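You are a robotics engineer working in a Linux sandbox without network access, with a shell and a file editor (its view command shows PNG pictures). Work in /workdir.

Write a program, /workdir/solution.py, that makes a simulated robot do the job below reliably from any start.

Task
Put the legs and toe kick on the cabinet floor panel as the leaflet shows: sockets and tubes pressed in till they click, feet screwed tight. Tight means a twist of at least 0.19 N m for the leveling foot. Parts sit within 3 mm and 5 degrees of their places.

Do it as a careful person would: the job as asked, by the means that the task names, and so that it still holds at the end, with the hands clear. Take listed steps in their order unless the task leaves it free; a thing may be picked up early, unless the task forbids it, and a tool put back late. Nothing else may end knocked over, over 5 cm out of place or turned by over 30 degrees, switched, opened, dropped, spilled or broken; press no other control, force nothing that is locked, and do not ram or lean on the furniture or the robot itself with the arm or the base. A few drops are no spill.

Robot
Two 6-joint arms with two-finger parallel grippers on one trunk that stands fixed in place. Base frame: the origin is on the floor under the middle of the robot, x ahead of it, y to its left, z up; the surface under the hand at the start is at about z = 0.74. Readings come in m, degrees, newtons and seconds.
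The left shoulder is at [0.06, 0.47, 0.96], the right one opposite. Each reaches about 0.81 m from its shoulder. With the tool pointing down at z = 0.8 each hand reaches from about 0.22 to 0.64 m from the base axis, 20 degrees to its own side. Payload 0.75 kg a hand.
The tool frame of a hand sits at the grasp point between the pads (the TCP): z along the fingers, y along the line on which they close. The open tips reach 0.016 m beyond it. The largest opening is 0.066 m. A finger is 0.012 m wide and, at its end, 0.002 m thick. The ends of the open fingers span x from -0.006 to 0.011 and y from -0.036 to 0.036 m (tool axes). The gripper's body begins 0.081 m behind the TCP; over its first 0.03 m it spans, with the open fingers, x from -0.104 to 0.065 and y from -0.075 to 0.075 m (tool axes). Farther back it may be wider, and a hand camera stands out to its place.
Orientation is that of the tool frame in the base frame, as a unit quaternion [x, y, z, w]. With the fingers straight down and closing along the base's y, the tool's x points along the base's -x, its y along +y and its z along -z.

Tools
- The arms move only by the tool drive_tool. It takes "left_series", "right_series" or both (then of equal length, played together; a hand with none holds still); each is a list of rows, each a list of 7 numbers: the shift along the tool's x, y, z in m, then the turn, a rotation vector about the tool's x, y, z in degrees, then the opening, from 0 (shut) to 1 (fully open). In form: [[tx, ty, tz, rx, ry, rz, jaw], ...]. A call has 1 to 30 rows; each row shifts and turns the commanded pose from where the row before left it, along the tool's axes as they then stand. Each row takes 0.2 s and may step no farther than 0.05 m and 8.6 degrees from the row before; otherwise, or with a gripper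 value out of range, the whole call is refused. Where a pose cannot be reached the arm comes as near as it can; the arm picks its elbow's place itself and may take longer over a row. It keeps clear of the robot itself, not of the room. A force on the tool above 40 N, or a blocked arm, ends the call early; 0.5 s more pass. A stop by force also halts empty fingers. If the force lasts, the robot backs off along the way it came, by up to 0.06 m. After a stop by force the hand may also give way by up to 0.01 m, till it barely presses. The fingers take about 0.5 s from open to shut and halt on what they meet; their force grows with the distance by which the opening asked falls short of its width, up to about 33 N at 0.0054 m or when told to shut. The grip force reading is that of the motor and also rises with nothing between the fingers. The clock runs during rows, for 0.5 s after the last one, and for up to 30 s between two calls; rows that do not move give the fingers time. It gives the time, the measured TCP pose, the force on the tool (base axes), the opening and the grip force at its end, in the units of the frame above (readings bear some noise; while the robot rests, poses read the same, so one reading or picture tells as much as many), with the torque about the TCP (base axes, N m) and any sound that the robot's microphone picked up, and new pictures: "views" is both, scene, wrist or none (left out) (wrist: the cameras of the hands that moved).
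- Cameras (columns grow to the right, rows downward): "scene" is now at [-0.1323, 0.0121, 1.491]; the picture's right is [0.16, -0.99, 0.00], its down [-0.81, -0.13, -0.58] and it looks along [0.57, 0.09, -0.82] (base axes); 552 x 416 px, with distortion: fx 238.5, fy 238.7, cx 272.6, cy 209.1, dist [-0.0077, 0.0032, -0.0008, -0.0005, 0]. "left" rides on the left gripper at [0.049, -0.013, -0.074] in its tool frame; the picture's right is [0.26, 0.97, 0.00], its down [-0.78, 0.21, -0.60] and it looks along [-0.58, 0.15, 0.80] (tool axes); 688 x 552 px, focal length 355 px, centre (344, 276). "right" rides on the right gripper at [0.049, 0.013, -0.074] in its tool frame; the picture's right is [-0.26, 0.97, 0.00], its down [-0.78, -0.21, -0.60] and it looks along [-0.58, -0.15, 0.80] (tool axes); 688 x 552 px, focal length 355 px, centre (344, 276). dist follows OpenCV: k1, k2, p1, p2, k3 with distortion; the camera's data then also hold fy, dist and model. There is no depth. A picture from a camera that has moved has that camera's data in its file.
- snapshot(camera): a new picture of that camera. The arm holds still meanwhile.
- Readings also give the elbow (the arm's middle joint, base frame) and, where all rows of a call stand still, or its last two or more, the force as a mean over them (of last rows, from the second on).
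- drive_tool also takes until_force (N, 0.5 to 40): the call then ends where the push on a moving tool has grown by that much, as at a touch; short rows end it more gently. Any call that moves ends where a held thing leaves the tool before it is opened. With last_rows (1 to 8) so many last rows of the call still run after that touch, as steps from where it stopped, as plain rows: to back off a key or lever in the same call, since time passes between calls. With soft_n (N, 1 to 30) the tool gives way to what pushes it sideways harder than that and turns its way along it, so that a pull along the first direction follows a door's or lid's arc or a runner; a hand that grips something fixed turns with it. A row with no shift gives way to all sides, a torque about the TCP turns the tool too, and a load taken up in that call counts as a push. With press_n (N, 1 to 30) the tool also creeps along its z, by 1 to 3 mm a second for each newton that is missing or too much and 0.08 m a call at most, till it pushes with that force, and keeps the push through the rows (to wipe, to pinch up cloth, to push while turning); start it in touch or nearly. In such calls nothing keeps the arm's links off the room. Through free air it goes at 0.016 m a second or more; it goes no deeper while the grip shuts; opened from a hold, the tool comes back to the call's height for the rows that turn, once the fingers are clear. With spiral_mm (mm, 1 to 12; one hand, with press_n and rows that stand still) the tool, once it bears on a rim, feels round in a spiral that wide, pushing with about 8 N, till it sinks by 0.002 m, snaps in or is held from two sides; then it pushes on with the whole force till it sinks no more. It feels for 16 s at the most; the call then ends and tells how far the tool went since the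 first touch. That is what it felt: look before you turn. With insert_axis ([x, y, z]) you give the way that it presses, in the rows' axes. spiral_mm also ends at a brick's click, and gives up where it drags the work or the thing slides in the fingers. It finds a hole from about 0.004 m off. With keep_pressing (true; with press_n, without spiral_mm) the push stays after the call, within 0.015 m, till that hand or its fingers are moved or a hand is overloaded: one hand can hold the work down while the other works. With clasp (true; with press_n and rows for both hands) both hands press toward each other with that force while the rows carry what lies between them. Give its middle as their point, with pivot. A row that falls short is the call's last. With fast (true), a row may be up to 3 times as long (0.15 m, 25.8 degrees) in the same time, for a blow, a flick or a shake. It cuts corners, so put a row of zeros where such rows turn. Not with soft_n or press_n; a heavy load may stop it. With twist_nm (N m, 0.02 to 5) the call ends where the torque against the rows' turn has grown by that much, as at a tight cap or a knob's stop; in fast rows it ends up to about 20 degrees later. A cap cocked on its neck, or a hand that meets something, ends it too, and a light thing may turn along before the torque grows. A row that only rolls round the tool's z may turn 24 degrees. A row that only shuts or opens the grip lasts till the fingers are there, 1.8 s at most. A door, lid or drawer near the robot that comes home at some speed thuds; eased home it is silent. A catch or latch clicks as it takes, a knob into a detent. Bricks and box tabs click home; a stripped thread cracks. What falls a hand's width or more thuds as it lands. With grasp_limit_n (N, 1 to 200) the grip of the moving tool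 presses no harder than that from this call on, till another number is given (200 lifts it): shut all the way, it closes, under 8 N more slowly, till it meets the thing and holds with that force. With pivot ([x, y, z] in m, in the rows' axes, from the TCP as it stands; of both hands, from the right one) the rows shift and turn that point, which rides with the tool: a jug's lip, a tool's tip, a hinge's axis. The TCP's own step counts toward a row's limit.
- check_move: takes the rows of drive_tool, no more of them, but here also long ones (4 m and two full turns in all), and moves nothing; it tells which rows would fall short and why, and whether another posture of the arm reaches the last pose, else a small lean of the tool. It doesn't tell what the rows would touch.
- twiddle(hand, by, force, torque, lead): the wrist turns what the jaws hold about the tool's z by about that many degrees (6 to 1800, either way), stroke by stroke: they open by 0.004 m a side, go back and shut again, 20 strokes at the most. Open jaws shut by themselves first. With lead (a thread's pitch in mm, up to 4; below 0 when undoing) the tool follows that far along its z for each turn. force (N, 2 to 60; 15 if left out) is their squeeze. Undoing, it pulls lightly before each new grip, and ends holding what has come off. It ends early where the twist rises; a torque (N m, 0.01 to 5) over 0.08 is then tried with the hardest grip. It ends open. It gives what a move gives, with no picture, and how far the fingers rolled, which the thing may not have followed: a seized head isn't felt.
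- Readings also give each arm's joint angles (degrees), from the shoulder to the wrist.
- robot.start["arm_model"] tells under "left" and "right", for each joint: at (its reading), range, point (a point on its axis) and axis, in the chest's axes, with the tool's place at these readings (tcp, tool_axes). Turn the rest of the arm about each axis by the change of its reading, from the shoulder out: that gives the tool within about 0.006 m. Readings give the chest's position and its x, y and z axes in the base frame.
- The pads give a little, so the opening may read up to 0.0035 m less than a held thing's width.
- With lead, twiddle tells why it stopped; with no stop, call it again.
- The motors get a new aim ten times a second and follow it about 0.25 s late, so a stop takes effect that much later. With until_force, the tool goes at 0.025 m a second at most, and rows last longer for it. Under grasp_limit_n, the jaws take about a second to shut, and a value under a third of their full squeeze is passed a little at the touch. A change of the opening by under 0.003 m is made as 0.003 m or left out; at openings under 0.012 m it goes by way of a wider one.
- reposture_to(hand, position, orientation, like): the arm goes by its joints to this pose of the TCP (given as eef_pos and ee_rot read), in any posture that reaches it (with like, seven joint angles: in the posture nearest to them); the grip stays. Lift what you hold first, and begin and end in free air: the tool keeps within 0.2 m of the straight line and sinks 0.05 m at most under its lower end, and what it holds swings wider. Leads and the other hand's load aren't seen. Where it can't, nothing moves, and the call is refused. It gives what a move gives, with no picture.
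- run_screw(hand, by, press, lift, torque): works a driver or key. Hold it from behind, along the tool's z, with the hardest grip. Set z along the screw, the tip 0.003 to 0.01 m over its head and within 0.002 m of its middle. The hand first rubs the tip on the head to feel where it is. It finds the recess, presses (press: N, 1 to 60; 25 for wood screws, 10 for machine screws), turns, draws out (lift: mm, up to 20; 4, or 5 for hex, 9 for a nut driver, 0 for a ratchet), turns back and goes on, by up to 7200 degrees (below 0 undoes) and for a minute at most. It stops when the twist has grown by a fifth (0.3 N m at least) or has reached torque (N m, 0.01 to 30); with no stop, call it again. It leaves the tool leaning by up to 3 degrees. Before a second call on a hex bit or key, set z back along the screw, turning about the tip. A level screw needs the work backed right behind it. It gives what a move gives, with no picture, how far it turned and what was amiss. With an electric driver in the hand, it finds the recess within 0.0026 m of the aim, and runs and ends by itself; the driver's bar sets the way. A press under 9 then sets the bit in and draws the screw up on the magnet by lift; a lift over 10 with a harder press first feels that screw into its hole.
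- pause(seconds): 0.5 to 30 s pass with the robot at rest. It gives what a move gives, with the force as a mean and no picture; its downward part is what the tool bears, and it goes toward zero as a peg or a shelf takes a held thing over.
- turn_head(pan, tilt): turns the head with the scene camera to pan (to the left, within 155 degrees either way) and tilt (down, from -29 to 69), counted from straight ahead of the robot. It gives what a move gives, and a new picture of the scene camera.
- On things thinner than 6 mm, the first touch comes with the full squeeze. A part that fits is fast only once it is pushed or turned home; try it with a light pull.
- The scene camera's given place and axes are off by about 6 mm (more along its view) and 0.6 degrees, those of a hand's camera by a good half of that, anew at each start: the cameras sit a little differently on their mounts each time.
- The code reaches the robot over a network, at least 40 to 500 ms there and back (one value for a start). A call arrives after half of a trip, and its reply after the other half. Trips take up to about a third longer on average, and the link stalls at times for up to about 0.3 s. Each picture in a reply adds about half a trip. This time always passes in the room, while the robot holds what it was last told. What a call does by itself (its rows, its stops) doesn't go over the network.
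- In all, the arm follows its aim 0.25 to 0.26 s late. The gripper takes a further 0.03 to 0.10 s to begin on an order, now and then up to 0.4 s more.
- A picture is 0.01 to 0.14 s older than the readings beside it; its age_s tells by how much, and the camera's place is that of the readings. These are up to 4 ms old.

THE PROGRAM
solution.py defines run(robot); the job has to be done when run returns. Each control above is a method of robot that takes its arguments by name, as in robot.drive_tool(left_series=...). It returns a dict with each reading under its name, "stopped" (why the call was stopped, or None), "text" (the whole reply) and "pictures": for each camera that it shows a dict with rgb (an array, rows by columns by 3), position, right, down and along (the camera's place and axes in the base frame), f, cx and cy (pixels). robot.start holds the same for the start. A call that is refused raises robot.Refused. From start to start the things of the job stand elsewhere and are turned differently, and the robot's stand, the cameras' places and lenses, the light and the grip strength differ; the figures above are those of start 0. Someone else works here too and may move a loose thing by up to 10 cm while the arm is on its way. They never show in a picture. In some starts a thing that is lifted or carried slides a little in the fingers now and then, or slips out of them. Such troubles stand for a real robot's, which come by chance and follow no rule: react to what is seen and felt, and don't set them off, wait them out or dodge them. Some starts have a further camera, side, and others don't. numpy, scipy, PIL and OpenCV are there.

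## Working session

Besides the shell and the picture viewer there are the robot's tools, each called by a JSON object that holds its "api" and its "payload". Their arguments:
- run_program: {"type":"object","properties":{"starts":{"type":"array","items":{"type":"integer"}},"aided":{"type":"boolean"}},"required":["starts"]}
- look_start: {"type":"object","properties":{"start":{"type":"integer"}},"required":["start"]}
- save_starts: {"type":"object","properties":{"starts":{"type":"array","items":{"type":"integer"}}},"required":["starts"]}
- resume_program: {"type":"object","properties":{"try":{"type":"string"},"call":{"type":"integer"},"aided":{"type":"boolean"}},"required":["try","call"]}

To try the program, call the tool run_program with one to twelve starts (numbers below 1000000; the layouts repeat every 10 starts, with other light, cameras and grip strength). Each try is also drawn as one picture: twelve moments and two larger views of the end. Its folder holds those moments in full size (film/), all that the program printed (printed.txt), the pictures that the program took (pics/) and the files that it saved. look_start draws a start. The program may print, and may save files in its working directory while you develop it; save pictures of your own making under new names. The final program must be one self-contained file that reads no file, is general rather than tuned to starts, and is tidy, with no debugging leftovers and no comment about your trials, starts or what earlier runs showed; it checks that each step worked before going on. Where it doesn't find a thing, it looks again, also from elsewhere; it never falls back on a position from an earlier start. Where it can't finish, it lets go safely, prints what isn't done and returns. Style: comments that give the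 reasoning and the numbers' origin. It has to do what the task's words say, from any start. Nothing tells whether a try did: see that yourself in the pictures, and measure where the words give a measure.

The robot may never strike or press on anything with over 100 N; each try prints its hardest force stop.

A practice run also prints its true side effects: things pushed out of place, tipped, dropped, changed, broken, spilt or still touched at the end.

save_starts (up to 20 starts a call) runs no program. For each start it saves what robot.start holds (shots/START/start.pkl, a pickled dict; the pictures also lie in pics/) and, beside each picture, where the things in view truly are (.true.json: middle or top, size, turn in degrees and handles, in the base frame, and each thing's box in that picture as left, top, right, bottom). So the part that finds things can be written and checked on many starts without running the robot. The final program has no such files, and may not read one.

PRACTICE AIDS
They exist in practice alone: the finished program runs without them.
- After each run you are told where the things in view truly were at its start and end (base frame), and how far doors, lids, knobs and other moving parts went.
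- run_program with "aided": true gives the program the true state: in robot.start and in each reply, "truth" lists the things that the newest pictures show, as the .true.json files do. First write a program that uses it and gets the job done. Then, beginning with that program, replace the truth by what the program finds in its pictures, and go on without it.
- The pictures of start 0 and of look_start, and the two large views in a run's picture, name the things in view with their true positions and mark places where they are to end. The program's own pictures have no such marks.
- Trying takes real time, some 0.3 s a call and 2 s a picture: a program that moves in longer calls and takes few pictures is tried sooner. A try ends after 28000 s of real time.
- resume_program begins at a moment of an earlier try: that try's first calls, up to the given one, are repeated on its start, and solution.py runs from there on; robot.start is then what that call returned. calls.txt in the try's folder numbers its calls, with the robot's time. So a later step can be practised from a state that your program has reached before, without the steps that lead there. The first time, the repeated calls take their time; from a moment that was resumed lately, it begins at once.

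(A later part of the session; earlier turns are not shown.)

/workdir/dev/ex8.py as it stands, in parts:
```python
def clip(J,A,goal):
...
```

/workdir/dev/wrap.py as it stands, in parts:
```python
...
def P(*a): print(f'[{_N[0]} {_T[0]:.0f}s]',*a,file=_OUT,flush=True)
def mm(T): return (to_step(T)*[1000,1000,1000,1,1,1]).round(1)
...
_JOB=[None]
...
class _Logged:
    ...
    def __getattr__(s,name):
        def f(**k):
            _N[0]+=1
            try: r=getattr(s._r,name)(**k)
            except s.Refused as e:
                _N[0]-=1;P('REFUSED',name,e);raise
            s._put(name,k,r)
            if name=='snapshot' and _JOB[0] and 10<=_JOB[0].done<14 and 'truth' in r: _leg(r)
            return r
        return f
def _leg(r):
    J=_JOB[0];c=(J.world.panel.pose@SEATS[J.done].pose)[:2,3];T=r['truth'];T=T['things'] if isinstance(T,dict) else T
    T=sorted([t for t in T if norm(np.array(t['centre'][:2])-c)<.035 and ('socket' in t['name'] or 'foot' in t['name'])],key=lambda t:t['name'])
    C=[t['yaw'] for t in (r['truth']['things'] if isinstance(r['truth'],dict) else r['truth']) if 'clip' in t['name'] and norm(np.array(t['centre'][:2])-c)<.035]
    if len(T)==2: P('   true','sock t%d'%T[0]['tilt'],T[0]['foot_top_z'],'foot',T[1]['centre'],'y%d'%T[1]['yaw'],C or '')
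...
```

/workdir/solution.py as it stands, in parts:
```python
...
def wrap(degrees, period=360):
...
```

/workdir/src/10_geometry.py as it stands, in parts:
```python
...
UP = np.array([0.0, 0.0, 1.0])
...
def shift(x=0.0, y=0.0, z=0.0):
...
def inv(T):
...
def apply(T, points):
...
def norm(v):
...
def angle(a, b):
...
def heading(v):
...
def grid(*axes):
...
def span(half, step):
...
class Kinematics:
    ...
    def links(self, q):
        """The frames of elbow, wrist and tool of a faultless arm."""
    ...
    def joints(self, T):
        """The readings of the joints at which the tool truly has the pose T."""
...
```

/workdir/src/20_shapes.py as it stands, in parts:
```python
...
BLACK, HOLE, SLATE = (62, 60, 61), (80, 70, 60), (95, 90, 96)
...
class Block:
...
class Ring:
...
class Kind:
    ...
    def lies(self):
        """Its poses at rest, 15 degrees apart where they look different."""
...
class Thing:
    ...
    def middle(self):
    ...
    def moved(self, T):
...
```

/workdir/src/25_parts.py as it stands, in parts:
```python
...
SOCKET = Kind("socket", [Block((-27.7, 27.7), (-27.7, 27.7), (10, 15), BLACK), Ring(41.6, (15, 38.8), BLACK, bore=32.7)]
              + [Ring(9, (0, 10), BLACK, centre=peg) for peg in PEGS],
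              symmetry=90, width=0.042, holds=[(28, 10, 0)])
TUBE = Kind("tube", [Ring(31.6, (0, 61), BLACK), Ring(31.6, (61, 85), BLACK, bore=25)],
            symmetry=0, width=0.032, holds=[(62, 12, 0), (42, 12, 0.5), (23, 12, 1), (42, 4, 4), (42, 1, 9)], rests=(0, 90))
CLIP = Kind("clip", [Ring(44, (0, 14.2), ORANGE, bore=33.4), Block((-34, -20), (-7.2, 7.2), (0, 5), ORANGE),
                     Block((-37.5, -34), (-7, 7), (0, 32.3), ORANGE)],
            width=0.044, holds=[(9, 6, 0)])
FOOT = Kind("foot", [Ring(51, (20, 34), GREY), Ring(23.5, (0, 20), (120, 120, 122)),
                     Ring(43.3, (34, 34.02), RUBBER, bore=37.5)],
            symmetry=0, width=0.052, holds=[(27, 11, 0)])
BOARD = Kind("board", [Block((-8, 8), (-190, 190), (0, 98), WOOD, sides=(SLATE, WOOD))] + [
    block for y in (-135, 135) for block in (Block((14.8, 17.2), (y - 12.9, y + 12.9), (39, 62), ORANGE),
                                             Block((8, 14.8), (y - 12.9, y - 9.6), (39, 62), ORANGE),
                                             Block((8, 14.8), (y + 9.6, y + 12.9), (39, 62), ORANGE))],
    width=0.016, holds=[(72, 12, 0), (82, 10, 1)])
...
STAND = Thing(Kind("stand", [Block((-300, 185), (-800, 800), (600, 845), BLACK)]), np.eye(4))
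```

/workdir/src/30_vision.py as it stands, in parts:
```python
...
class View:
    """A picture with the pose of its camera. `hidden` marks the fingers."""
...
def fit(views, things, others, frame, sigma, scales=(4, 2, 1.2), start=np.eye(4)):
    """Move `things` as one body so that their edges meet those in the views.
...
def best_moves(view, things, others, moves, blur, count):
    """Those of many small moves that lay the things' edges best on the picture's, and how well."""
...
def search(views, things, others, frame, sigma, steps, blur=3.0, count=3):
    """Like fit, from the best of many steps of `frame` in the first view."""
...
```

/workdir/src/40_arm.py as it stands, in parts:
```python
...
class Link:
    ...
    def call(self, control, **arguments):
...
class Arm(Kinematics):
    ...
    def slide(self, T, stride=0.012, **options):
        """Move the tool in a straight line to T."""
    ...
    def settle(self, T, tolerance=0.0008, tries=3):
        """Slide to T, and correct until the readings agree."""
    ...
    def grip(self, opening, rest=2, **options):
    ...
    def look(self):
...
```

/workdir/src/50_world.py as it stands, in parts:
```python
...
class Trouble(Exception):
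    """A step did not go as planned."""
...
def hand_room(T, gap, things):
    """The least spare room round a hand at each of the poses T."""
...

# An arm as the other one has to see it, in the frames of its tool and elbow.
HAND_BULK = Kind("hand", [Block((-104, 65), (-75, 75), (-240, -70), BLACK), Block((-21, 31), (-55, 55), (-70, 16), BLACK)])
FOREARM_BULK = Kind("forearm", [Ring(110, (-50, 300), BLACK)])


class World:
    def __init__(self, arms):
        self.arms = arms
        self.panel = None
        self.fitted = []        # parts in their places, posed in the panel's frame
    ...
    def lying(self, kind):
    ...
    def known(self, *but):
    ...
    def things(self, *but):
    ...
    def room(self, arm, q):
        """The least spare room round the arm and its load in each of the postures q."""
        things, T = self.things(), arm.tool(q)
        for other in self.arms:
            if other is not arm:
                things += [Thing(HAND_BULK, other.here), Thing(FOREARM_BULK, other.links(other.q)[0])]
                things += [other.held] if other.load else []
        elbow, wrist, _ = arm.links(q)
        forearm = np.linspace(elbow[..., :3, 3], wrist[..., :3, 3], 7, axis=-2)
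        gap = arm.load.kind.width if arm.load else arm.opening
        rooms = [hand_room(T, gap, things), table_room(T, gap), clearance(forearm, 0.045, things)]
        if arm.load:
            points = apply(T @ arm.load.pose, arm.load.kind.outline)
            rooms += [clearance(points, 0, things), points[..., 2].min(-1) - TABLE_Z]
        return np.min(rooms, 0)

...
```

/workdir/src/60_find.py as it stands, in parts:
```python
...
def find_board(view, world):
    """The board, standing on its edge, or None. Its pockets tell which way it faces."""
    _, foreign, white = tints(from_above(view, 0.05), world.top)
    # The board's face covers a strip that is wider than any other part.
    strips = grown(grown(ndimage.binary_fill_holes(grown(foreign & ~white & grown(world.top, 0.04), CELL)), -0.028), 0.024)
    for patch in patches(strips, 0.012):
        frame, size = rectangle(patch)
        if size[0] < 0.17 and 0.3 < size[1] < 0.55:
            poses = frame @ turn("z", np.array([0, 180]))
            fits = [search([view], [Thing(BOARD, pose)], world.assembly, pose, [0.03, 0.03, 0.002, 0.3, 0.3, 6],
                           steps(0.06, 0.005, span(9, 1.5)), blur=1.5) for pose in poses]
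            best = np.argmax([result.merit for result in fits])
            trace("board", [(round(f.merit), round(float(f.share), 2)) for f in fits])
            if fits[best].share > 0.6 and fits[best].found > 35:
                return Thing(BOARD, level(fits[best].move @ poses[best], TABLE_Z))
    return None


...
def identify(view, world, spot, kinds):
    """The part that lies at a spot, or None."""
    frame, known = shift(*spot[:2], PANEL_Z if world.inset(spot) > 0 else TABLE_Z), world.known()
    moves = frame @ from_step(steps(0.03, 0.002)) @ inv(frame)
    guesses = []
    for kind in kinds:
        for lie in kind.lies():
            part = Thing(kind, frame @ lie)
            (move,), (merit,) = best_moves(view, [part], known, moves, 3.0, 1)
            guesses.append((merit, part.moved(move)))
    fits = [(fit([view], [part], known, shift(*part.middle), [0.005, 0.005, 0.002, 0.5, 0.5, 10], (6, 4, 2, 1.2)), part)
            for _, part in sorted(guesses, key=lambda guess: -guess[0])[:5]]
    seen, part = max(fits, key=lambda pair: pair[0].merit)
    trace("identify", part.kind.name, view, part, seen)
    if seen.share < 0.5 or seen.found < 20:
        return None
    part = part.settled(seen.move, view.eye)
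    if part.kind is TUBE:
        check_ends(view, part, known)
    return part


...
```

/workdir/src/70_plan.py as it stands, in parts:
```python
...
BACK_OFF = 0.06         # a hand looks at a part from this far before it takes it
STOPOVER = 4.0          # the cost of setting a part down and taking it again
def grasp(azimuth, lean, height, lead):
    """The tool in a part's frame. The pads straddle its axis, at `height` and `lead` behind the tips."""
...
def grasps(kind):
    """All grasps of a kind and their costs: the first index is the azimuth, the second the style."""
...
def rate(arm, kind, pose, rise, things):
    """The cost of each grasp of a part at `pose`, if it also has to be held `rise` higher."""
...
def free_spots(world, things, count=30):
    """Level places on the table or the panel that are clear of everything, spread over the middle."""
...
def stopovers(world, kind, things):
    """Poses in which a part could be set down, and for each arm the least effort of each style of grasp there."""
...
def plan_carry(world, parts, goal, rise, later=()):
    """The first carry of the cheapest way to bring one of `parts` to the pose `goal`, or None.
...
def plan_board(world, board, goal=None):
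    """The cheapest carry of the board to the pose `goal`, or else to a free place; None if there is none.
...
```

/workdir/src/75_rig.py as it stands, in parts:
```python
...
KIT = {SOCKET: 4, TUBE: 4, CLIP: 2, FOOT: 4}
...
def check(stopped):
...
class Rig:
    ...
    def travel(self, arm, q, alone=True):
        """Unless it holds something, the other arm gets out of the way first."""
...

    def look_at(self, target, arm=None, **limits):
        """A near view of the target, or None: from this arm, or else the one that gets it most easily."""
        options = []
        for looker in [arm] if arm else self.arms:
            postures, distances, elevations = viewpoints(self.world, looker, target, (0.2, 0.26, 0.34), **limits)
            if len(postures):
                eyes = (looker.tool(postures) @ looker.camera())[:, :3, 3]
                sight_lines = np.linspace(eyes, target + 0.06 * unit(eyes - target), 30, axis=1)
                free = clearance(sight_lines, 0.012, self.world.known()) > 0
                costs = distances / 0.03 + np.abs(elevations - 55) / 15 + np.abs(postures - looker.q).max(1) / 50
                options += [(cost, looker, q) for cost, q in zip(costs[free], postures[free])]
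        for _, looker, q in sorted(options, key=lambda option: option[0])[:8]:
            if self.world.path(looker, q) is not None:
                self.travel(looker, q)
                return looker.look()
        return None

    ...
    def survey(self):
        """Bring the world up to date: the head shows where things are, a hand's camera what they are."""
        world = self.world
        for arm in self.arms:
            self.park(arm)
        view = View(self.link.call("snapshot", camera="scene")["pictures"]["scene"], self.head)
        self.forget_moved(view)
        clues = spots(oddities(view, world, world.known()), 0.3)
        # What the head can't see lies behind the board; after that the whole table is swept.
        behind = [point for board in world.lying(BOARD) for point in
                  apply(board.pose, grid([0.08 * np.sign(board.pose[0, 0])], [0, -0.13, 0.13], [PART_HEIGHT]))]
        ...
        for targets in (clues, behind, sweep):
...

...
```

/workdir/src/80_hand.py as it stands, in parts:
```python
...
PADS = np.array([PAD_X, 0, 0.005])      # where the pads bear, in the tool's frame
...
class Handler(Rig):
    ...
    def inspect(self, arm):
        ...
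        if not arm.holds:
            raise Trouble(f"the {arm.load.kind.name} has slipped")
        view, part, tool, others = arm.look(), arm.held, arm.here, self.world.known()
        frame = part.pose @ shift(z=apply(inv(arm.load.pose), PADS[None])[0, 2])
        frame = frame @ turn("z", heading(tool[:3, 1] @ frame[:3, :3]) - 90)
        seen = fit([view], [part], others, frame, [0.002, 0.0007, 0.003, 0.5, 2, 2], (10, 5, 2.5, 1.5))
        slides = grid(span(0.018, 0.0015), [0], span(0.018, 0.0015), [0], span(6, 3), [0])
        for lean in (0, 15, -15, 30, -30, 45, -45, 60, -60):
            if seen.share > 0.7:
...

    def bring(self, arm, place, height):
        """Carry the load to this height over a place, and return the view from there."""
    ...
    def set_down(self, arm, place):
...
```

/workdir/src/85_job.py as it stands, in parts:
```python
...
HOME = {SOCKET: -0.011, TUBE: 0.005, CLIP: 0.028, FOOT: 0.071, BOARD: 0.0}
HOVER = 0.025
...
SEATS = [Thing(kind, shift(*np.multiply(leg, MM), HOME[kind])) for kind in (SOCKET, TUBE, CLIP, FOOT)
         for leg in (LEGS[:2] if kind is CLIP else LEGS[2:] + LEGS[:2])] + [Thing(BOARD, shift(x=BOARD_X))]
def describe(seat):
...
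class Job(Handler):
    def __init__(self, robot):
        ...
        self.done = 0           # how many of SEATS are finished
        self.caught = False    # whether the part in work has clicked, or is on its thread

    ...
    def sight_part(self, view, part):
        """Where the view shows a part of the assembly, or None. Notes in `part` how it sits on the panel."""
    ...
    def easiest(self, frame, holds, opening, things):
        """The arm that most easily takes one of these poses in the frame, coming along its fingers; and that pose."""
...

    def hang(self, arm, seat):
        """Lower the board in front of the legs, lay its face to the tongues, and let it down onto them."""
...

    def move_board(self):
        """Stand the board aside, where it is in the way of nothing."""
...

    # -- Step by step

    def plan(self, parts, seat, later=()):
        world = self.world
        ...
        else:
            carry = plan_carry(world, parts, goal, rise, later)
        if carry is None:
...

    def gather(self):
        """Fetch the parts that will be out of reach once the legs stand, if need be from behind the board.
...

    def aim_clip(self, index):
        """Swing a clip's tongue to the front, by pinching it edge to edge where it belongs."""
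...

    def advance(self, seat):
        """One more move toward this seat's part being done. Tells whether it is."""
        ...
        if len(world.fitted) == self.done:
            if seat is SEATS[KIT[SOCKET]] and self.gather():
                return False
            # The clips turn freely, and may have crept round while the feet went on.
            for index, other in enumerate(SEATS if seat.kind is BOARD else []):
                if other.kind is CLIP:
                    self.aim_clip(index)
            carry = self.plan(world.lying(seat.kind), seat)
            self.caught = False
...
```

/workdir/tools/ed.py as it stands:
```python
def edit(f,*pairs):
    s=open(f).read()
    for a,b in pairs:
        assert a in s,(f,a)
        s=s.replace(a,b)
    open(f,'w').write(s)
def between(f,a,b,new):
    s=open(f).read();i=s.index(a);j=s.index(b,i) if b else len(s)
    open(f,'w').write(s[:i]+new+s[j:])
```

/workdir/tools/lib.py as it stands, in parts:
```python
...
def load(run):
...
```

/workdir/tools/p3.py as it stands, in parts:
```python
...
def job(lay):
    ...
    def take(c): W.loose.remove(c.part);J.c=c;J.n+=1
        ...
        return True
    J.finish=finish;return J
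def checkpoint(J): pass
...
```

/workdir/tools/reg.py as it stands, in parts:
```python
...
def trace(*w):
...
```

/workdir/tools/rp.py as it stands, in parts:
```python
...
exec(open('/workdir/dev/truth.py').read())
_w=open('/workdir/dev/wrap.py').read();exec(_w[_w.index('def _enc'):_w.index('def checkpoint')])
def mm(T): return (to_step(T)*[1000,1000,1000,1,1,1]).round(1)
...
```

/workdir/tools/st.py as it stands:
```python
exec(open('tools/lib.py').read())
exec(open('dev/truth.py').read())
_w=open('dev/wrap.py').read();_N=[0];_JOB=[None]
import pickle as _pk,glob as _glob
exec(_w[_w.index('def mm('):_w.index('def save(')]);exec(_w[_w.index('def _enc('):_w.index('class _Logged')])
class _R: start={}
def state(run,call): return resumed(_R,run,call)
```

View /tmp/m.png

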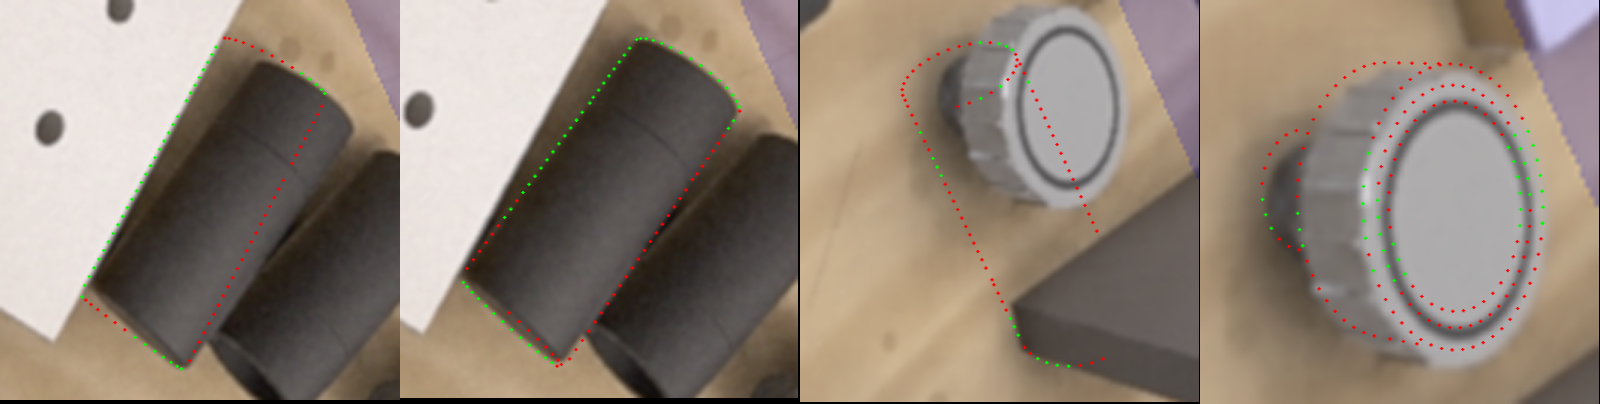

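```bash
cd /workdir; python3 - <<'EOF'
exec(open('tools/ed.py').read())
between('src/60_find.py','    guesses = []\n    for kind in kinds:','    seen, part = max(fits','''    fits = []
    for kind in kinds:
        guesses = []
        for lie in kind.lies():
            part = Thing(kind, frame @ lie)
            guesses += [(merit, part.moved(move)) for move, merit in zip(*best_moves(view, [part], known, moves, 2.5, 2))]
        fits += [(fit([view], [part], known, shift(*part.middle), [0.005, 0.005, 0.002, 0.5, 0.5, 10], (6, 4, 2, 1.2)), part)
                 for _, part in sorted(guesses, key=lambda guess: -guess[0])[:8 if kind is TUBE else 3]]
''')
edit('src/60_find.py',('fits[best].found > 35','fits[best].found > 27'),('seen.share < 0.5 or seen.found < 20','seen.share < 0.53 or seen.found < 20'))
f='src/85_job.py'
between(f,'    def aim_clip','    def advance','')
edit(f,('''    def hang(self, arm, seat):''','''    def aim_clip(self, clip, seat):
        """Swing a clip's tongue to the front with the flat of one finger.

        The hand comes to rest only roughly where it is sent, but the fingers go just where they are told."""
        world, tongue = self.world, shift(x=-0.036)
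        holds = tongue @ grasp(np.array([[0], [180]]), span(50, 5), 0.029, 0.007).reshape(-1, 4, 4)
        holds = holds[hand_room(holds, 0.014, [Thing(FOOT, shift(z=HOME[FOOT] - HOME[CLIP]))]) > 0.002]
        arm, hold = self.easiest(world.panel.pose @ seat.pose, holds, 0.04, world.things())
        arm.opening = 0.04
        self.travel(arm, arm.joints(world.panel.pose @ seat.pose @ hold @ shift(z=-BACK_OFF)))
        for count in range(5):
            pose = self.sight_part(arm.look(), clip)
            if pose is None:
                break
            miss = (inv(seat.pose) @ clip.pose @ tongue)[1, 3]
            trace("clip miss", round(miss * 1000, 1), heading(clip.pose[:3, 0]).round(1))
            if abs(miss) < 0.0008 + 0.0002 * count:
                return
            goal = pose @ inv(clip.pose) @ seat.pose
            T = goal @ shift(y=-0.0025 * np.sign(miss)) @ hold
            check(arm.slide(T @ shift(z=-0.018), exact=True) or arm.settle(T, 0.002, 2))
            beyond = -np.sign(miss) * (inv(goal) @ arm.here)[1, 3]
            arm.grip(0.0138 + 2 * max(beyond, 0), rest=4)
            trace("nudged", arm.gap, beyond, mm(inv(T) @ arm.here))
            arm.grip(0.04)
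            check(arm.slide(T @ shift(z=-BACK_OFF), 0.02))
        raise Trouble(f"{describe(seat)} does not point to the front")

    def hang(self, arm, seat):'''),
('''            for index, other in enumerate(SEATS if seat.kind is BOARD else []):
                if other.kind is CLIP:
                    self.aim_clip(index)
''','''            for part, its_seat in zip(world.fitted, SEATS):
                if seat.kind is BOARD and part.kind is CLIP:
                    self.aim_clip(part, its_seat)
'''))
edit('src/80_hand.py',('''        view, part, tool, others = arm.look(), arm.held, arm.here, self.world.known()
''','''        view, part, tool, others = arm.look(), arm.held, arm.here, self.world.known()
        if part.kind is BOARD:
            # The hand's own camera sees the board edge on.
            self.inspect_board(arm)
            return view
'''),
('''    def bring(self''','''    def inspect_board(self, arm):
        world, board, tool = self.world, arm.held, arm.here
        view, arms = self.head_view(), [thing for each in self.arms for thing in bulk(each)]
        seen = fit([view], world.assembly, world.loose + arms + [board], world.panel.pose, [0.003, 0.003, 0.001, 0.1, 0.1, 0.5], (3, 2, 1.2))
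        trace("head", "", view, world.assembly, seen, world.panel.pose)
        view.pose = inv(seen.move) @ view.pose
        frame = board.pose @ shift(*apply(inv(arm.load.pose), PADS[None])[0])
        seen = search([view], [board], world.known() + arms, frame, [0.001, 0.008, 0.004, 5, 0.5, 0.5],
                      grid([0], span(0.02, 0.002), span(0.016, 0.002), span(16, 1), [0], [0]), blur=1.2)
        trace("held", "board", view, board, seen, frame, seen.spread)
        if seen.share < 0.45:
            raise Trouble("the board can't be made out in the fingers")
        arm.load = board.moved(inv(tool) @ seen.move)

    def bring(self'''))
edit('src/50_world.py',('''                things += [Thing(HAND_BULK, other.here), Thing(FOREARM_BULK, other.links(other.q)[0])]
                things += [other.held] if other.load else []
''','''                things += bulk(other) + ([other.held] if other.load else [])
'''),
('''# An arm as the other one has to see it, in the frames of its tool and elbow.
HAND_BULK = Kind("hand", [Block((-104, 65), (-75, 75), (-240, -70), BLACK), Block((-21, 31), (-55, 55), (-70, 16), BLACK)])
FOREARM_BULK = Kind("forearm", [Ring(110, (-50, 300), BLACK)])
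''','''HAND_BULK = Kind("hand", [Block((-104, 65), (-75, 75), (-240, -70), BLACK), Block((-21, 31), (-55, 55), (-70, 16), BLACK)])
FOREARM_BULK = Kind("forearm", [Ring(110, (-50, 300), BLACK)])


def bulk(arm):
    """An arm as a thing that is in the way of the other one, or of the head's view."""
    return [Thing(HAND_BULK, arm.here), Thing(FOREARM_BULK, arm.links(arm.q)[0])]
'''))
edit('src/75_rig.py',('''        view = View(self.link.call("snapshot", camera="scene")["pictures"]["scene"], self.head)
''','''        view = self.head_view()
'''),('''    def look_at(self''','''    def head_view(self):
        return View(self.link.call("snapshot", camera="scene")["pictures"]["scene"], self.head)

    def look_at(self'''))
EOF
python3 tools/reg.py; python3 tools/p3.py 8 9 2>&1 | cut -c1-120
```

```text
016 panel [1.   1.   1.   1.   1.   0.99 1.   1.   0.99 1.   1.   0.98]
   tube 0.50!
018 panel [1.   0.98 1.   1.   0.99 1.   1.   1.   1.   1.   1.   0.99]
   clip 0.86 0.91 0.86
   socket 0.72 0.77 0.76 0.78
   tube 0.94 0.95 0.99 0.95 1.00 0.83
   foot 0.82 0.87 0.83 0.78 0.77 0.85
take 0.87 121 [ 0.6  1.   0.4  0.   0.  -1.9]
take 0.87 124 [-0.8 -0.2 -0.2 -0.   0.1  0.9]
    panel [(110, 0.66), (256, 0.99)]
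LAYOUT 8
    == the socket at the rear right left 1.6 True 0.0 tilts 10.0 10.0
    == the socket at the rear left left 1.0 True 0.0 tilts 0.0 0.0
    == the socket at the front right left 1.0 True 0.0 tilts 0.0 0.0
    == the socket at the front left left 1.2 True 0.0 tilts 0.0 0.0
    == board aside left 5.063469586778496 -5 [420. 720. 740.   0.   0. 105.]
    == the tube at the rear right right 10.2 True 0.0 tilts 40.0 50.0
    == the tube at the rear left right 11.7 False 0.0 tilts 0.0 0.0
    == the tube at the rear left left 7.5 True 0.0 tilts 40.0 50.0
    == the tube at the front right right 12.0 False 0.0 tilts 30.0 60.0
    == the tube at the front right right 0.0 True 0.0 tilts 0.0 0.0
    == the tube at the front left left 32.5 False 0.0 tilts 46.0 18.0
    == the tube at the front left left 5.7 True 0.0 tilts 50.0 40.0
    == the clip at the front right left 0.4 True 0.0 tilts 0.0 0.0
    == the clip at the front left left 2.1 True 0.0 tilts 10.0 10.0
    == the foot at the rear right right 1.1 True 0.0 tilts 20.0 20.0
    strokes [(33, np.float64(0.0)), (17, np.float64(25.0))]
    == the foot at the rear left left 2.4 True 0.0 tilts 20.0 20.0
    strokes [(33, np.float64(0.0)), (0, 0)]
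    == the foot at the front right right 0.0 True 0.0 tilts 0.0 0.0
    strokes [(33, np.float64(0.0)), (33, np.float64(0.0))]
    == the foot at the front left right 4.9 False 0.0 tilts 0.0 0.0
    == the foot at the front left left 0.9 True 0.0 tilts 10.0 10.0
    strokes [(33, np.float64(0.0)), (0, 0)]
Traceback (most recent call last):
  File "/workdir/tools/p3.py", line 20, in <module>
    while J.done<15: J.done+=J.advance(SEATS[J.done])
                             ~~~~~~~~~^^^^^^^^^^^^^^^
  File "/workdir/src/85_job.py", line 425, in advance
    self.aim_clip(part, its_seat)
    ~~~~~~~~~~~~~^^^^^^^^^^^^^^^^
  File "/workdir/src/85_job.py", line 325, in aim_clip
    self.travel(arm, arm.joints(world.panel.pose @ seat.pose @ hold @ shift(z=-BACK_OFF)))
    ~~~~~~~~~~~^^^^^^^^^^^^^^^^^^^^^^^^^^^^^^^^^^^^^^^^^^^^^^^^^^^^^^^^^^^^^^^^^^^^^^^^^^^
  File "/workdir/src/75_rig.py", line 52, in travel
    check(arm.move(way))
          ~~~~~~~~^^^^^
  File "/workdir/src/40_arm.py", line 140, in move
    return self.command(self._rows(np.array(commands), stride), **options)
           ~~~~~~~~~~~~^^^^^^^^^^^^^^^^^^^^^^^^^^^^^^^^^^^^^^^^^^^^^^^^^^^
  File "/workdir/src/40_arm.py", line 105, in command
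    reply = self.link.call("drive_tool", **{self.side + "_series": rows[first:first + 30]}, **options)
  File "/workdir/src/40_arm.py", line 41, in call
    reply = getattr(self.robot, control)(**arguments)
            ~~~~~~~^^^^^^^^^^^^^^^^^^^^^
AttributeError: 'R' object has no attribute 'drive_tool'
```

```bash
cd /workdir; sed -i 's/J.finish=finish;return J/J.finish=finish;J.aim_clip=lambda *a:0;return J/' tools/p3.py; cat > /tmp/t.py <<'EOF'
__name__='x'
exec(open('tools/p3.py').read())
for lay in range(10):
    J=job(lay);W=J.world;legs=[s.moved(W.panel.pose) for s in SEATS if s.kind in (TUBE,FOOT)];b=W.lying(BOARD)
    for p in W.loose:
        if p.kind is BOARD: continue
        c=[[rate(a,p.kind,p.pose,.02,t+[W.panel]+W.obstacles+[STAND]).min() for a in J.arms] for t in ([],b,legs,b+legs,W.things(p))]
        c=np.array(c)
        if c[3].min()>4 or c[4].min()>6: print(lay,p.kind.name,p.middle[:2].round(3),heading(p.pose[:3,2]).round(),'free/board/legs/both/all',c.round(1).tolist())
EOF
python3 /tmp/t.py | grep -v panel; python3 tools/p3.py 9 | cut -c1-110
```

```text
0 tube [0.618 0.068] 168.0 free/board/legs/both/all [[2.7, inf], [inf, inf], [6.7, inf], [inf, inf], [inf, inf]]
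0 tube [ 0.628 -0.092] 89.0 free/board/legs/both/all [[inf, 6.1], [inf, 6.1], [inf, 6.1], [inf, 6.1], [inf, 6.1]]
2 tube [ 0.636 -0.047] 166.0 free/board/legs/both/all [[inf, 8.2], [inf, 8.2], [inf, 8.4], [inf, 8.4], [inf, 9.8]]
5 clip [0.679 0.096] 0.0 free/board/legs/both/all [[5.3, inf], [inf, inf], [5.3, inf], [inf, inf], [inf, inf]]
7 tube [0.62  0.054] 150.0 free/board/legs/both/all [[2.9, inf], [2.9, inf], [11.4, inf], [11.4, inf], [2.9, inf]]
8 tube [0.664 0.066] 43.0 free/board/legs/both/all [[13.4, inf], [inf, inf], [13.4, inf], [inf, inf], [inf, inf]]
9 tube [0.669 0.045] -10.0 free/board/legs/both/all [[15.5, inf], [inf, inf], [15.5, inf], [inf, inf], [inf, inf]]
9 foot [0.627 0.126] 0.0 free/board/legs/both/all [[1.5, inf], [inf, inf], [1.5, inf], [inf, inf], [inf, inf]]
    panel [(98, 0.63), (258, 0.99)]
LAYOUT 9
    == the socket at the rear right left 1.0 True 0.0 tilts 0.0 0.0
    == the socket at the rear left left 1.0 True 0.0 tilts 0.0 0.0
    == the socket at the front right left 1.0 True 0.0 tilts 0.0 0.0
    == the socket at the front left left 1.5 True 0.0 tilts 10.0 10.0
    == board aside left 4.77263804681146 0 [356. 848. 740.   0.   0. 135.]
    == the tube at the rear right left 7.2 True 0.0 tilts 40.0 50.0
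    == the tube at the rear left right 9.6 False 0.0 tilts 40.0 50.0
    == the tube at the rear left left 0.0 True 0.0 tilts 0.0 0.0
    == the tube at the front right right 12.7 False 0.0 tilts 30.0 60.0
    == the tube at the front right left 0.0 True 0.0 tilts 0.0 0.0
FAIL no hand can bring the tube at the front left
carries 10 5s
```

```bash
cd /workdir; cat > /tmp/t.py <<'EOF'
__name__='x'
exec(open('tools/p3.py').read())
def trace(*w): pass
for lay in (9,8):
    J=job(lay);W=J.world
    while J.done<7: J.done+=J.advance(SEATS[J.done])
    p=W.lying(TUBE)[0];a=J.arms[0];c=rate(a,TUBE,p.pose,.02,W.things(p));print(p.middle,c.min())
    st=[(lean,*h) for lean in span(170,10) for h in TUBE.holds]
    places,stay=stopovers(W,TUBE,W.things());print(len(places),len(free_spots(W,W.things())))
    for i,j in zip(*np.nonzero(np.isfinite(c))):
        T=p.pose@grasps(TUBE)[0][i,j];print(i*15,st[j],c[i,j].round(1),'tilt',angle(T[:3,2],-UP).round(),a.joints(T).round(),'stay',stay[0,:,j].min().round(1),hand_room(T[None],.04,W.things(p)))
    for t in ([],[s.moved(W.panel.pose) for s in SEATS[4:5]],[s.moved(W.panel.pose) for s in SEATS[0:1]],W.lying(FOOT)): print(rate(a,TUBE,p.pose,.02,t+[W.panel]).min())
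    print([(t.kind.name,t.middle[:2].round(3)) for t in W.things(p) if norm(t.middle-p.middle)<.15])
EOF
python3 /tmp/t.py | cut -c1-260
```

```text
[0.669  0.045  0.7558] inf
270 30
15.472660369565531
15.472660369565531
15.472660369565531
inf
[('foot', array([0.627, 0.126]))]
[0.664  0.066  0.7558] 13.441928113434994
270 30
135 (np.int64(90), 42, 1, 9) 14.2 tilt 45.0 [-31.  68.  44. -26.  27. 125.] stay 9.0 [0.016]
135 (np.int64(100), 42, 1, 9) 13.5 tilt 46.0 [-34.  66.  48.   3.  20.  96.] stay 9.1 [0.016]
135 (np.int64(110), 42, 1, 9) 15.9 tilt 48.0 [-38.  67.  48.  37.  23.  62.] stay 9.3 [0.016]
315 (np.int64(-120), 42, 1, 9) 16.0 tilt 52.0 [ -41.   70.   43.   55.   32. -136.] stay 9.8 [0.016]
315 (np.int64(-110), 42, 1, 9) 14.2 tilt 48.0 [ -37.   67.   48.   36.   22. -117.] stay 9.3 [0.016]
315 (np.int64(-100), 42, 1, 9) 13.4 tilt 46.0 [-34.  66.  48.   2.  20. -82.] stay 9.1 [0.016]
315 (np.int64(-90), 42, 1, 9) 14.1 tilt 45.0 [-30.  68.  43. -26.  28. -54.] stay 9.0 [0.016]
13.441928113434994
13.441928113434994
13.441928113434994
13.441928113434994
[]
```

```bash
cd /workdir; python3 - <<'EOF'
exec(open('tools/ed.py').read())
f='src/85_job.py'
between(f,'    def gather','    def advance','''    def make_way(self, seat):
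        """Move one thing that blocks a part, or fetch a part that the legs will block. Tells whether there was one.

        While the table is still full, only the way to the sockets is cleared."""
        world, order = self.world, [*KIT, BOARD]
        legs = [other.moved(world.panel.pose) for other in SEATS[self.done:] if other.kind in (TUBE, FOOT)]

        def cost(part, things):
            things = things + world.assembly + world.obstacles + [STAND]
            return min(rate(arm, part.kind, part.pose, 0.02, things).min() for arm in self.arms)

        for part in world.lying(SOCKET) if seat.kind is SOCKET else [part for part in world.loose if part.kind in KIT]:
            # Parts of an earlier step will be gone by then.
            later = [other for other in world.loose if order.index(other.kind) > order.index(part.kind)]
            bearable = cost(part, []) + STOPOVER
            if cost(part, later + legs * (part.kind is not SOCKET)) > bearable:
                costs = [cost(part, [other]) for other in later]
                thing = later[np.argmax(costs)] if max(costs, default=0) > bearable - STOPOVER / 2 else part
                if thing.kind is BOARD:
                    carry = plan_board(world, thing)
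                else:
                    goal = next(other for other in SEATS[self.done:] if other.kind is thing.kind).moved(world.panel.pose)
                    carry = plan_carry(world, [thing], goal.pose, HOVER, legs)
                if carry and thing not in self.cleared:
                    trace("== make way", thing.kind.name, carry.arm.side, round(carry.cost, 1), carry.cant, mm(carry.place))
                    self.take(carry)
                    self.set_down(carry.arm, carry.place)
                    self.cleared.append(world.loose[-1])
                    return True
        return False

''')
between(f,'    def move_board','    # -- Step by step','')
edit(f,('''            if seat is SEATS[KIT[SOCKET]] and self.gather():''','''            if self.make_way(seat):'''),
('''        self.caught = False    #''','''        self.cleared = []       # things that have been moved out of the way once
        self.caught = False     #'''),
('def plan(self, parts, seat, later=()):','def plan(self, parts, seat):'),('plan_carry(world, parts, goal, rise, later)','plan_carry(world, parts, goal, rise)'))
EOF
python3 tools/p3.py 0 1 2 3 4 5 6 7 8 9 | grep -E "LAY|way|FAIL|carries|board|strokes" | cut -c1-110 | sed 's/np.float64//g' | tr '\n' ';' | sed 's/LAYOUT/\nL/g; s/  */ /g'
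```

```text
L 0; == make way board left 4.4 0 [388. 752. 740. 0. 0. 135.]; strokes [(33, (0.0)), (0, 0)]; strokes [(33, (0.0)), (0, 0)]; strokes [(33, (0.0)), (13, (25.0))]; strokes [(33, (0.0)), (0, 0)]; == the board left 0.1 True 0 tilts 0.0 0.0;carries 18 7s;
L 1; strokes [(19, (15.0)), (0, 0)]; strokes [(33, (0.0)), (0, 0)]; strokes [(33, (0.0)), (17, (15.0))]; strokes [(33, (0.0)), (0, 0)]; == the board left 3.2 True -20 tilts 10.0 10.0;carries 19 6s;
L 2; strokes [(13, (25.0)), (15, (25.0))]; strokes [(33, (0.0)), (0, 0)]; strokes [(33, (0.0)), (33, (0.0))]; strokes [(33, (0.0)), (0, 0)]; == the board left 0.9 True -5 tilts 10.0 10.0;carries 20 7s;
L 3; strokes [(33, (0.0)), (0, 0)]; strokes [(33, (0.0)), (0, 0)]; strokes [(33, (0.0)), (16, (25.0))]; strokes [(33, (0.0)), (0, 0)]; == the board left 3.5 True -20 tilts 10.0 10.0;carries 20 9s;
L 4; strokes [(33, (0.0)), (0, 0)]; strokes [(33, (0.0)), (0, 0)]; strokes [(33, (0.0)), (15, (25.0))]; strokes [(33, (0.0)), (0, 0)]; == the board left 4.9 True 25 tilts 10.0 10.0;carries 20 6s;
L 5; == make way board left 7.6 -15 [420. 592. 740. 0. 0. -45.]; strokes [(10, (32.0)), (17, (25.0))]; strokes [(33, (0.0)), (0, 0)]; strokes [(19, (15.0)), (33, (0.0))]; strokes [(33, (0.0)), (0, 0)]; == the board left 0.6 True 0 tilts 0.0 0.0;carries 21 6s;
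L 6; strokes [(15, (25.0)), (10, (25.0))]; strokes [(33, (0.0)), (0, 0)]; strokes [(33, (0.0)), (33, (0.0))]; strokes [(33, (0.0)), (0, 0)]; == the board left 8.8 True 25 tilts 20.0 20.0;carries 19 6s;
L 7; == make way tube left 11.5 0.0 [ 440. 460. 740. -0. -0. -120.]; strokes [(19, (15.0)), (0, 0)]; strokes [(33, (0.0)), (0, 0)]; strokes [(33, (0.0)), (17, (15.0))]; strokes [(33, (0.0)), (0, 0)]; == the board left 7.0 True -25 tilts 20.0 20.0;carries 21 7s;
L 8; == make way board left 5.1 -5 [420. 720. 740. 0. 0. 105.]; strokes [(33, (0.0)), (17, (25.0))]; strokes [(33, (0.0)), (0, 0)]; strokes [(33, (0.0)), (33, (0.0))]; strokes [(33, (0.0)), (0, 0)]; == the board left 0.1 True 0 tilts 0.0 0.0;carries 20 10s;
L 9; == make way board left 4.8 0 [356. 848. 740. 0. 0. 135.]; == make way foot left 6.6 0.0 [560. 280. 740. 0. 0. 135.]; strokes [(33, (0.0)), (0, 0)]; strokes [(33, (0.0)), (0, 0)]; strokes [(33, (0.0)), (0, 0)]; strokes [(33, (0.0)), (0, 0)]; == the board left 0.2 True 0 tilts 0.0 0.0;carries 21 9s;
```

```bash
cd /workdir; cat > tools/sub.sh <<'EOT'
#!/bin/bash
# dev program with a subset of the seats, e.g. tools/sub.sh 2,3,6,7,8,9,14
cd /workdir; cat src/[0-9]*.py dev/truth.py > solution.py
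echo "SEATS=[SEATS[i] for i in ($1,)]" >> solution.py
cat dev/wrap.py >> solution.py; python3 -m py_compile solution.py
EOT
chmod +x tools/sub.sh
python3 - <<'EOF'
exec(open('/workdir/tools/ed.py').read())
edit('/workdir/dev/wrap.py',("10<=_JOB[0].done<14 and 'truth' in r: _leg(r)","_JOB[0].done<len(SEATS) and 'truth' in r:\n                if SEATS[_JOB[0].done].kind is FOOT: _leg(r)\n                if SEATS[_JOB[0].done].kind is BOARD: _brd(r)"),
("def _leg(r):","""def _brd(r):
    T=r['truth'];T=T['things'] if isinstance(T,dict) else T
    P('   true',*[(t['name'].split()[-1],t['centre'],int(t['yaw']),t['tilt']) for t in T if t['name'].split()[-1] in('board','clip','panel')])
def _leg(r):"""))
EOF
tools/sub.sh 2,3,6,7,8,9,14
```

```text
(no output)
```

{"api": "run_program", "payload": {"starts": [13,16,10], "aided": true}}

```text
start 13: the program ran to its end; ended at 838 s after 514 calls; force stops 0; side effects: plinth kick is still touched; picture: runs/022_start13/film.png
truly, at the start (base frame, m): cabinet floor panel middle [0.406, 0.228, 0.749], turned -91.0 degrees; toe kick clip middle [0.587, 0.629, 0.757], turned -155.0 degrees; toe kick clip middle [0.587, 0.463, 0.757], turned -3.0 degrees; toe kick board middle [0.636, 0.148, 0.789], turned -98.0 degrees; leg socket middle [0.333, 0.523, 0.759], turned -90.0 degrees; leg tube middle [0.387, -0.009, 0.755], turned 85.0 degrees; leveling foot middle [0.534, -0.025, 0.757], turned 161.0 degrees; leg socket middle [0.293, 0.652, 0.759], turned -78.0 degrees; leg tube middle [0.312, -0.285, 0.755], turned 59.0 degrees; leveling foot middle [0.352, -0.11, 0.757], turned -99.0 degrees; leg socket middle [0.429, 0.504, 0.759], turned -153.0 degrees; leg tube middle [0.466, -0.126, 0.755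], turned -178.0 degrees; leveling foot middle [0.623, -0.119, 0.757], turned -153.0 degrees; leg socket middle [0.42, 0.593, 0.759], turned -107.0 degrees; leg tube middle [0.445, -0.251, 0.755], turned 69.0 degrees; leveling foot middle [0.614, -0.238, 0.757], turned 110.0 degrees
truly, at the end (base frame, m): cabinet floor panel middle [0.402, 0.23, 0.749], turned -91.0 degrees; toe kick clip middle [0.326, 0.097, 0.803], turned -97.0 degrees; toe kick board middle [0.291, 0.227, 0.844], turned -91.0 degrees; leg socket middle [0.333, 0.523, 0.759], turned -90.0 degrees; leg tube middle [0.387, -0.009, 0.755], turned 85.0 degrees; leveling foot middle [0.534, -0.025, 0.757], turned 161.0 degrees; leg socket middle [0.293, 0.652, 0.759], turned -78.0 degrees; leg tube middle [0.333, 0.096, 0.806], turned -99.0 degrees; leveling foot middle [0.352, -0.11, 0.757], turned -99.0 degrees; leg tube middle [0.466, -0.126, 0.755], turned -178.0 degrees; leveling foot middle [0.623, -0.119, 0.757], turned -153.0 degrees; leg tube middle [0.339, 0.366, 0.806], turned -166.0 degrees; leveling foot middle [0.614, -0.238, 0.757], turned 110.0 degrees
While fitting the socket at the front right: the socket is not where it was
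While fitting the tube at the front right: the tube does not go in
While fitting the board: the board's pockets do not take the tongues
While fitting the board: the board's pockets do not take the tongues
CRASH e the tongues

During handling of the above exception, another exception occurred:

Traceback (most recent call last):
  File "solution.py", line 2289, in run
    try: _run(_Logged(robot))
         ~~~~^^^^^^^^^^^^^^^^
  File "solution.py", line 2175, in run
    job.work()
    ~~~~~~~~^^
  File "solution.py", line 2158, in work
    trace("TROUBLE", trouble)
    ~~~~~^^^^^^^^^^^^^^^^^^^^
  File "solution.py", line 2220, in trace
    if _TR[0]>=MAX_TROUBLE: raise RuntimeError('too many troubles')
                            ^^^^^^^^^^^^^^^^^^^^^^^^^^^^^^^^^^^^^^^
RuntimeError: too many troubles

start 16: the program ran to its end; ended at 641 s after 293 calls; force stops 1, the hardest at 40 N; side effects: plinth kick is still touched; picture: runs/022_start16/film.png
truly, at the start (base frame, m): cabinet floor panel middle [0.421, 0.152, 0.749], turned -90.0 degrees; toe kick clip middle [0.557, 0.438, 0.757], turned -74.0 degrees; toe kick clip middle [0.505, 0.579, 0.757], turned 149.0 degrees; toe kick board middle [0.651, 0.099, 0.789], turned 105.0 degrees; leg socket middle [0.333, 0.639, 0.759], turned -50.0 degrees; leg tube middle [0.531, -0.299, 0.755], turned -68.0 degrees; leveling foot middle [0.519, -0.093, 0.757], turned 87.0 degrees; leg socket middle [0.314, 0.436, 0.759], turned -130.0 degrees; leg tube middle [0.38, -0.198, 0.755], turned 87.0 degrees; leveling foot middle [0.405, -0.103, 0.757], turned 130.0 degrees; leg socket middle [0.443, 0.417, 0.759], turned -60.0 degrees; leg tube middle [0.333, -0.282, 0.755], turned 124.0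 degrees; leveling foot middle [0.579, -0.177, 0.757], turned 161.0 degrees; leg socket middle [0.413, 0.536, 0.759], turned -50.0 degrees; leg tube middle [0.409, -0.282, 0.755], turned -41.0 degrees; leveling foot middle [0.48, -0.218, 0.757], turned -121.0 degrees
truly, at the end (base frame, m): cabinet floor panel middle [0.42, 0.152, 0.749], turned -90.0 degrees; toe kick clip middle [0.345, 0.287, 0.803], turned -91.0 degrees; toe kick clip middle [0.344, 0.018, 0.803], turned -89.0 degrees; toe kick board middle [0.457, 0.613, 0.809], turned 75.0 degrees; leg socket middle [0.333, 0.639, 0.759], turned -50.0 degrees; leg tube middle [0.354, 0.287, 0.806], turned -140.0 degrees; leveling foot middle [0.519, -0.093, 0.757], turned 87.0 degrees; leg socket middle [0.314, 0.436, 0.759], turned -130.0 degrees; leg tube middle [0.353, 0.017, 0.806], turned -146.0 degrees; leveling foot middle [0.405, -0.103, 0.757], turned 130.0 degrees; leg socket middle [0.353, 0.017, 0.767], turned -90.0 degrees; leg tube middle [0.333, -0.282, 0.755], turned 124.0 degrees; leveling foot middle [0.579, -0.177, 0.757], turned 161.0 degrees; leg socket middle [0.354, 0.287, 0.766], turned -90.0 degrees; leg tube middle [0.409, -0.282, 0.755], turned -41.0 degrees; leveling foot middle [0.48, -0.218, 0.757], turned -121.0 degrees
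While fitting the board: stopped in row 3 (left hand): the force on the tool passed its limit at 40 N (the readings are from after the stop); the commanded pose is now the measured one
While fitting the board: the left arm has no free way
While fitting the board: the left arm has no free way
While fitting the board: the left arm has no free way
CRASH s no free way

During handling of the above exception, another exception occurred:

Traceback (most recent call last):
  File "solution.py", line 2289, in run
    try: _run(_Logged(robot))
         ~~~~^^^^^^^^^^^^^^^^
  File "solution.py", line 2175, in run
    job.work()
    ~~~~~~~~^^
  File "solution.py", line 2158, in work
    trace("TROUBLE", trouble)
    ~~~~~^^^^^^^^^^^^^^^^^^^^
  File "solution.py", line 2220, in trace
    if _TR[0]>=MAX_TROUBLE: raise RuntimeError('too many troubles')
                            ^^^^^^^^^^^^^^^^^^^^^^^^^^^^^^^^^^^^^^^
RuntimeError: too many troubles

start 10: the program ran to its end; ended at 149 s after 53 calls; force stops 0; side effects: none; picture: runs/022_start10/film.png
truly, at the start (base frame, m): cabinet floor panel middle [0.362, 0.261, 0.749], turned -87.0 degrees; toe kick clip middle [0.56, 0.536, 0.757], turned 7.0 degrees; toe kick clip middle [0.522, 0.625, 0.757], turned 150.0 degrees; toe kick board middle [0.54, 0.238, 0.789], turned -92.0 degrees; leg socket middle [0.41, 0.617, 0.759], turned 141.0 degrees; leg tube middle [0.46, -0.125, 0.755], turned 24.0 degrees; leveling foot middle [0.285, -0.077, 0.757], turned -24.0 degrees; leg socket middle [0.479, 0.515, 0.759], turned -111.0 degrees; leg tube middle [0.378, -0.063, 0.755], turned 160.0 degrees; leveling foot middle [0.295, -0.194, 0.757], turned -67.0 degrees; leg socket middle [0.295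, 0.515, 0.759], turned -70.0 degrees; leg tube middle [0.618, 0.068, 0.755], turned -102.0 degrees; leveling foot middle [0.67, 0.21, 0.757], turned 82.0 degrees; leg socket middle [0.299, 0.673, 0.759], turned -129.0 degrees; leg tube middle [0.628, -0.092, 0.755], turned 179.0 degrees; leveling foot middle [0.283, 0.008, 0.757], turned -122.0 degrees
truly, at the end (base frame, m): cabinet floor panel middle [0.362, 0.261, 0.749], turned -87.0 degrees; toe kick clip middle [0.56, 0.536, 0.757], turned 7.0 degrees; toe kick clip middle [0.522, 0.625, 0.757], turned 150.0 degrees; toe kick board middle [0.54, 0.238, 0.789], turned -92.0 degrees; leg socket middle [0.41, 0.617, 0.759], turned 141.0 degrees; leg tube middle [0.46, -0.125, 0.755], turned 24.0 degrees; leveling foot middle [0.285, -0.077, 0.757], turned -24.0 degrees; leg socket middle [0.479, 0.515, 0.759], turned -111.0 degrees; leg tube middle [0.378, -0.063, 0.755], turned 160.0 degrees; leveling foot middle [0.295, -0.194, 0.757], turned -67.0 degrees; leg socket middle [0.295, 0.515, 0.759], turned -70.0 degrees; leg tube middle [0.618, 0.068, 0.755], turned -102.0 degrees; leveling foot middle [0.67, 0.21, 0.757], turned 82.0 degrees; leg socket middle [0.299, 0.673, 0.759], turned -129.0 degrees; leg tube middle [0.628, -0.092, 0.755], turned 179.0 degrees; leveling foot middle [0.283, 0.008, 0.757], turned -122.0 degrees
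While fitting the socket at the front right: row 12 (row 12: the arm would meet the robot's body; short by 0.004 m and 1.0 degrees)
While fitting the socket at the front right: row 18 (row 18: the arm would meet the robot's body; short by 0.006 m and 2.0 degrees)
While fitting the socket at the front right: row 18 (row 18: the arm would meet the robot's body; short by 0.006 m and 2.0 degrees)
While fitting the socket at the front right: row 18 (row 18: the arm would meet the robot's body; short by 0.005 m and 1.0 degrees)
CRASH  1.0 degrees)

During handling of the above exception, another exception occurred:

Traceback (most recent call last):
  File "solution.py", line 2289, in run
    try: _run(_Logged(robot))
         ~~~~^^^^^^^^^^^^^^^^
  File "solution.py", line 2175, in run
    job.work()
    ~~~~~~~~^^
  File "solution.py", line 2158, in work
    trace("TROUBLE", trouble)
    ~~~~~^^^^^^^^^^^^^^^^^^^^
  File "solution.py", line 2220, in trace
    if _TR[0]>=MAX_TROUBLE: raise RuntimeError('too many troubles')
                            ^^^^^^^^^^^^^^^^^^^^^^^^^^^^^^^^^^^^^^^
RuntimeError: too many troubles
```

```bash
cd /workdir; for r in $(ls runs | tail -3); do echo $r; grep -E "real|TROUBLE|DONE|==" runs/$r/out.txt | cut -c1-110; done
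```

```text
022_start10
[15 45s] TROUBLE row 12 (row 12: the arm would meet the robot's body; short by 0.004 m and 1.0 degrees)
[27 79s] TROUBLE row 18 (row 18: the arm would meet the robot's body; short by 0.006 m and 2.0 degrees)
[40 114s] TROUBLE row 18 (row 18: the arm would meet the robot's body; short by 0.006 m and 2.0 degrees)
[53 149s] TROUBLE row 18 (row 18: the arm would meet the robot's body; short by 0.005 m and 1.0 degrees)
    trace("TROUBLE", trouble)
    if _TR[0]>=MAX_TROUBLE: raise RuntimeError('too many troubles')
[53 149s] real 117 cpu 11
022_start13
[55 139s] == the socket at the front right left 1.0 True 0.0 tilts 0.0 0.0
[58 146s] TROUBLE the socket is not where it was
[64 155s] == the socket at the front right left 1.0 True 0.0 tilts 0.0 0.0
[87 189s] DONE the socket at the front right
[87 189s] == the socket at the front left left 1.0 True 0.0 tilts 0.0 0.0
[108 218s] DONE the socket at the front left
[108 218s] == the tube at the front right right 6.3 True 0.0 tilts 50.0 40.0
[189 366s] TROUBLE the tube does not go in
[200 385s] == the tube at the front right right 1.5 True 0.0 tilts 20.0 20.0
[222 422s] DONE the tube at the front right
[222 422s] == the tube at the front left right 9.6 False 0.0 tilts 40.0 50.0
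[235 445s] == the tube at the front left left 0.0 True 0.0 tilts 0.0 0.0
[259 485s] DONE the tube at the front left
[259 485s] == the clip at the front right left 0.1 True 0.0 tilts 0.0 0.0
[280 516s] DONE the clip at the front right
[280 516s] == the clip at the front left left 0.6 True 0.0 tilts 0.0 0.0
[303 549s] DONE the clip at the front left
[307 556s] == the board left 4.2 True -20 tilts 10.0 10.0
[393 672s] TROUBLE the board's pockets do not take the tongues
[427 725s] == the board left 0.2 True 0 tilts 0.0 0.0
[514 838s] TROUBLE the board's pockets do not take the tongues
    trace("TROUBLE", trouble)
    if _TR[0]>=MAX_TROUBLE: raise RuntimeError('too many troubles')
[514 838s] real 1174 cpu 54
022_start16
[54 168s] == the socket at the front right left 1.1 True 0.0 tilts 0.0 0.0
[76 212s] DONE the socket at the front right
[76 212s] == the socket at the front left left 1.0 True 0.0 tilts 0.0 0.0
[99 253s] DONE the socket at the front left
[99 253s] == the tube at the front right right 9.9 True 0.0 tilts 30.0 60.0
[121 301s] DONE the tube at the front right
[121 301s] == the tube at the front left right 12.5 False 0.0 tilts 0.0 0.0
[135 330s] == the tube at the front left left 8.2 True 0.0 tilts 30.0 60.0
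[159 382s] DONE the tube at the front left
[159 382s] == the clip at the front right left 0.5 True 0.0 tilts 0.0 0.0
[184 435s] DONE the clip at the front right
[184 435s] == the clip at the front left left 2.3 True 0.0 tilts 20.0 20.0
[206 473s] DONE the clip at the front left
[210 481s] == the board left 8.3 True 30 tilts 20.0 20.0
[221 504s] TROUBLE stopped in row 3 (left hand): the force on the tool passed its limit at 40 N (the readings 
[240 544s] == the board left 0.2 True 0 tilts 0.0 0.0
[248 556s] TROUBLE the left arm has no free way
[263 587s] == the board left 0.2 True 0 tilts 0.0 0.0
[271 599s] TROUBLE the left arm has no free way
[285 628s] == the board left 0.2 True 0 tilts 0.0 0.0
[293 640s] TROUBLE the left arm has no free way
    trace("TROUBLE", trouble)
    if _TR[0]>=MAX_TROUBLE: raise RuntimeError('too many troubles')
[293 640s] real 648 cpu 43
```

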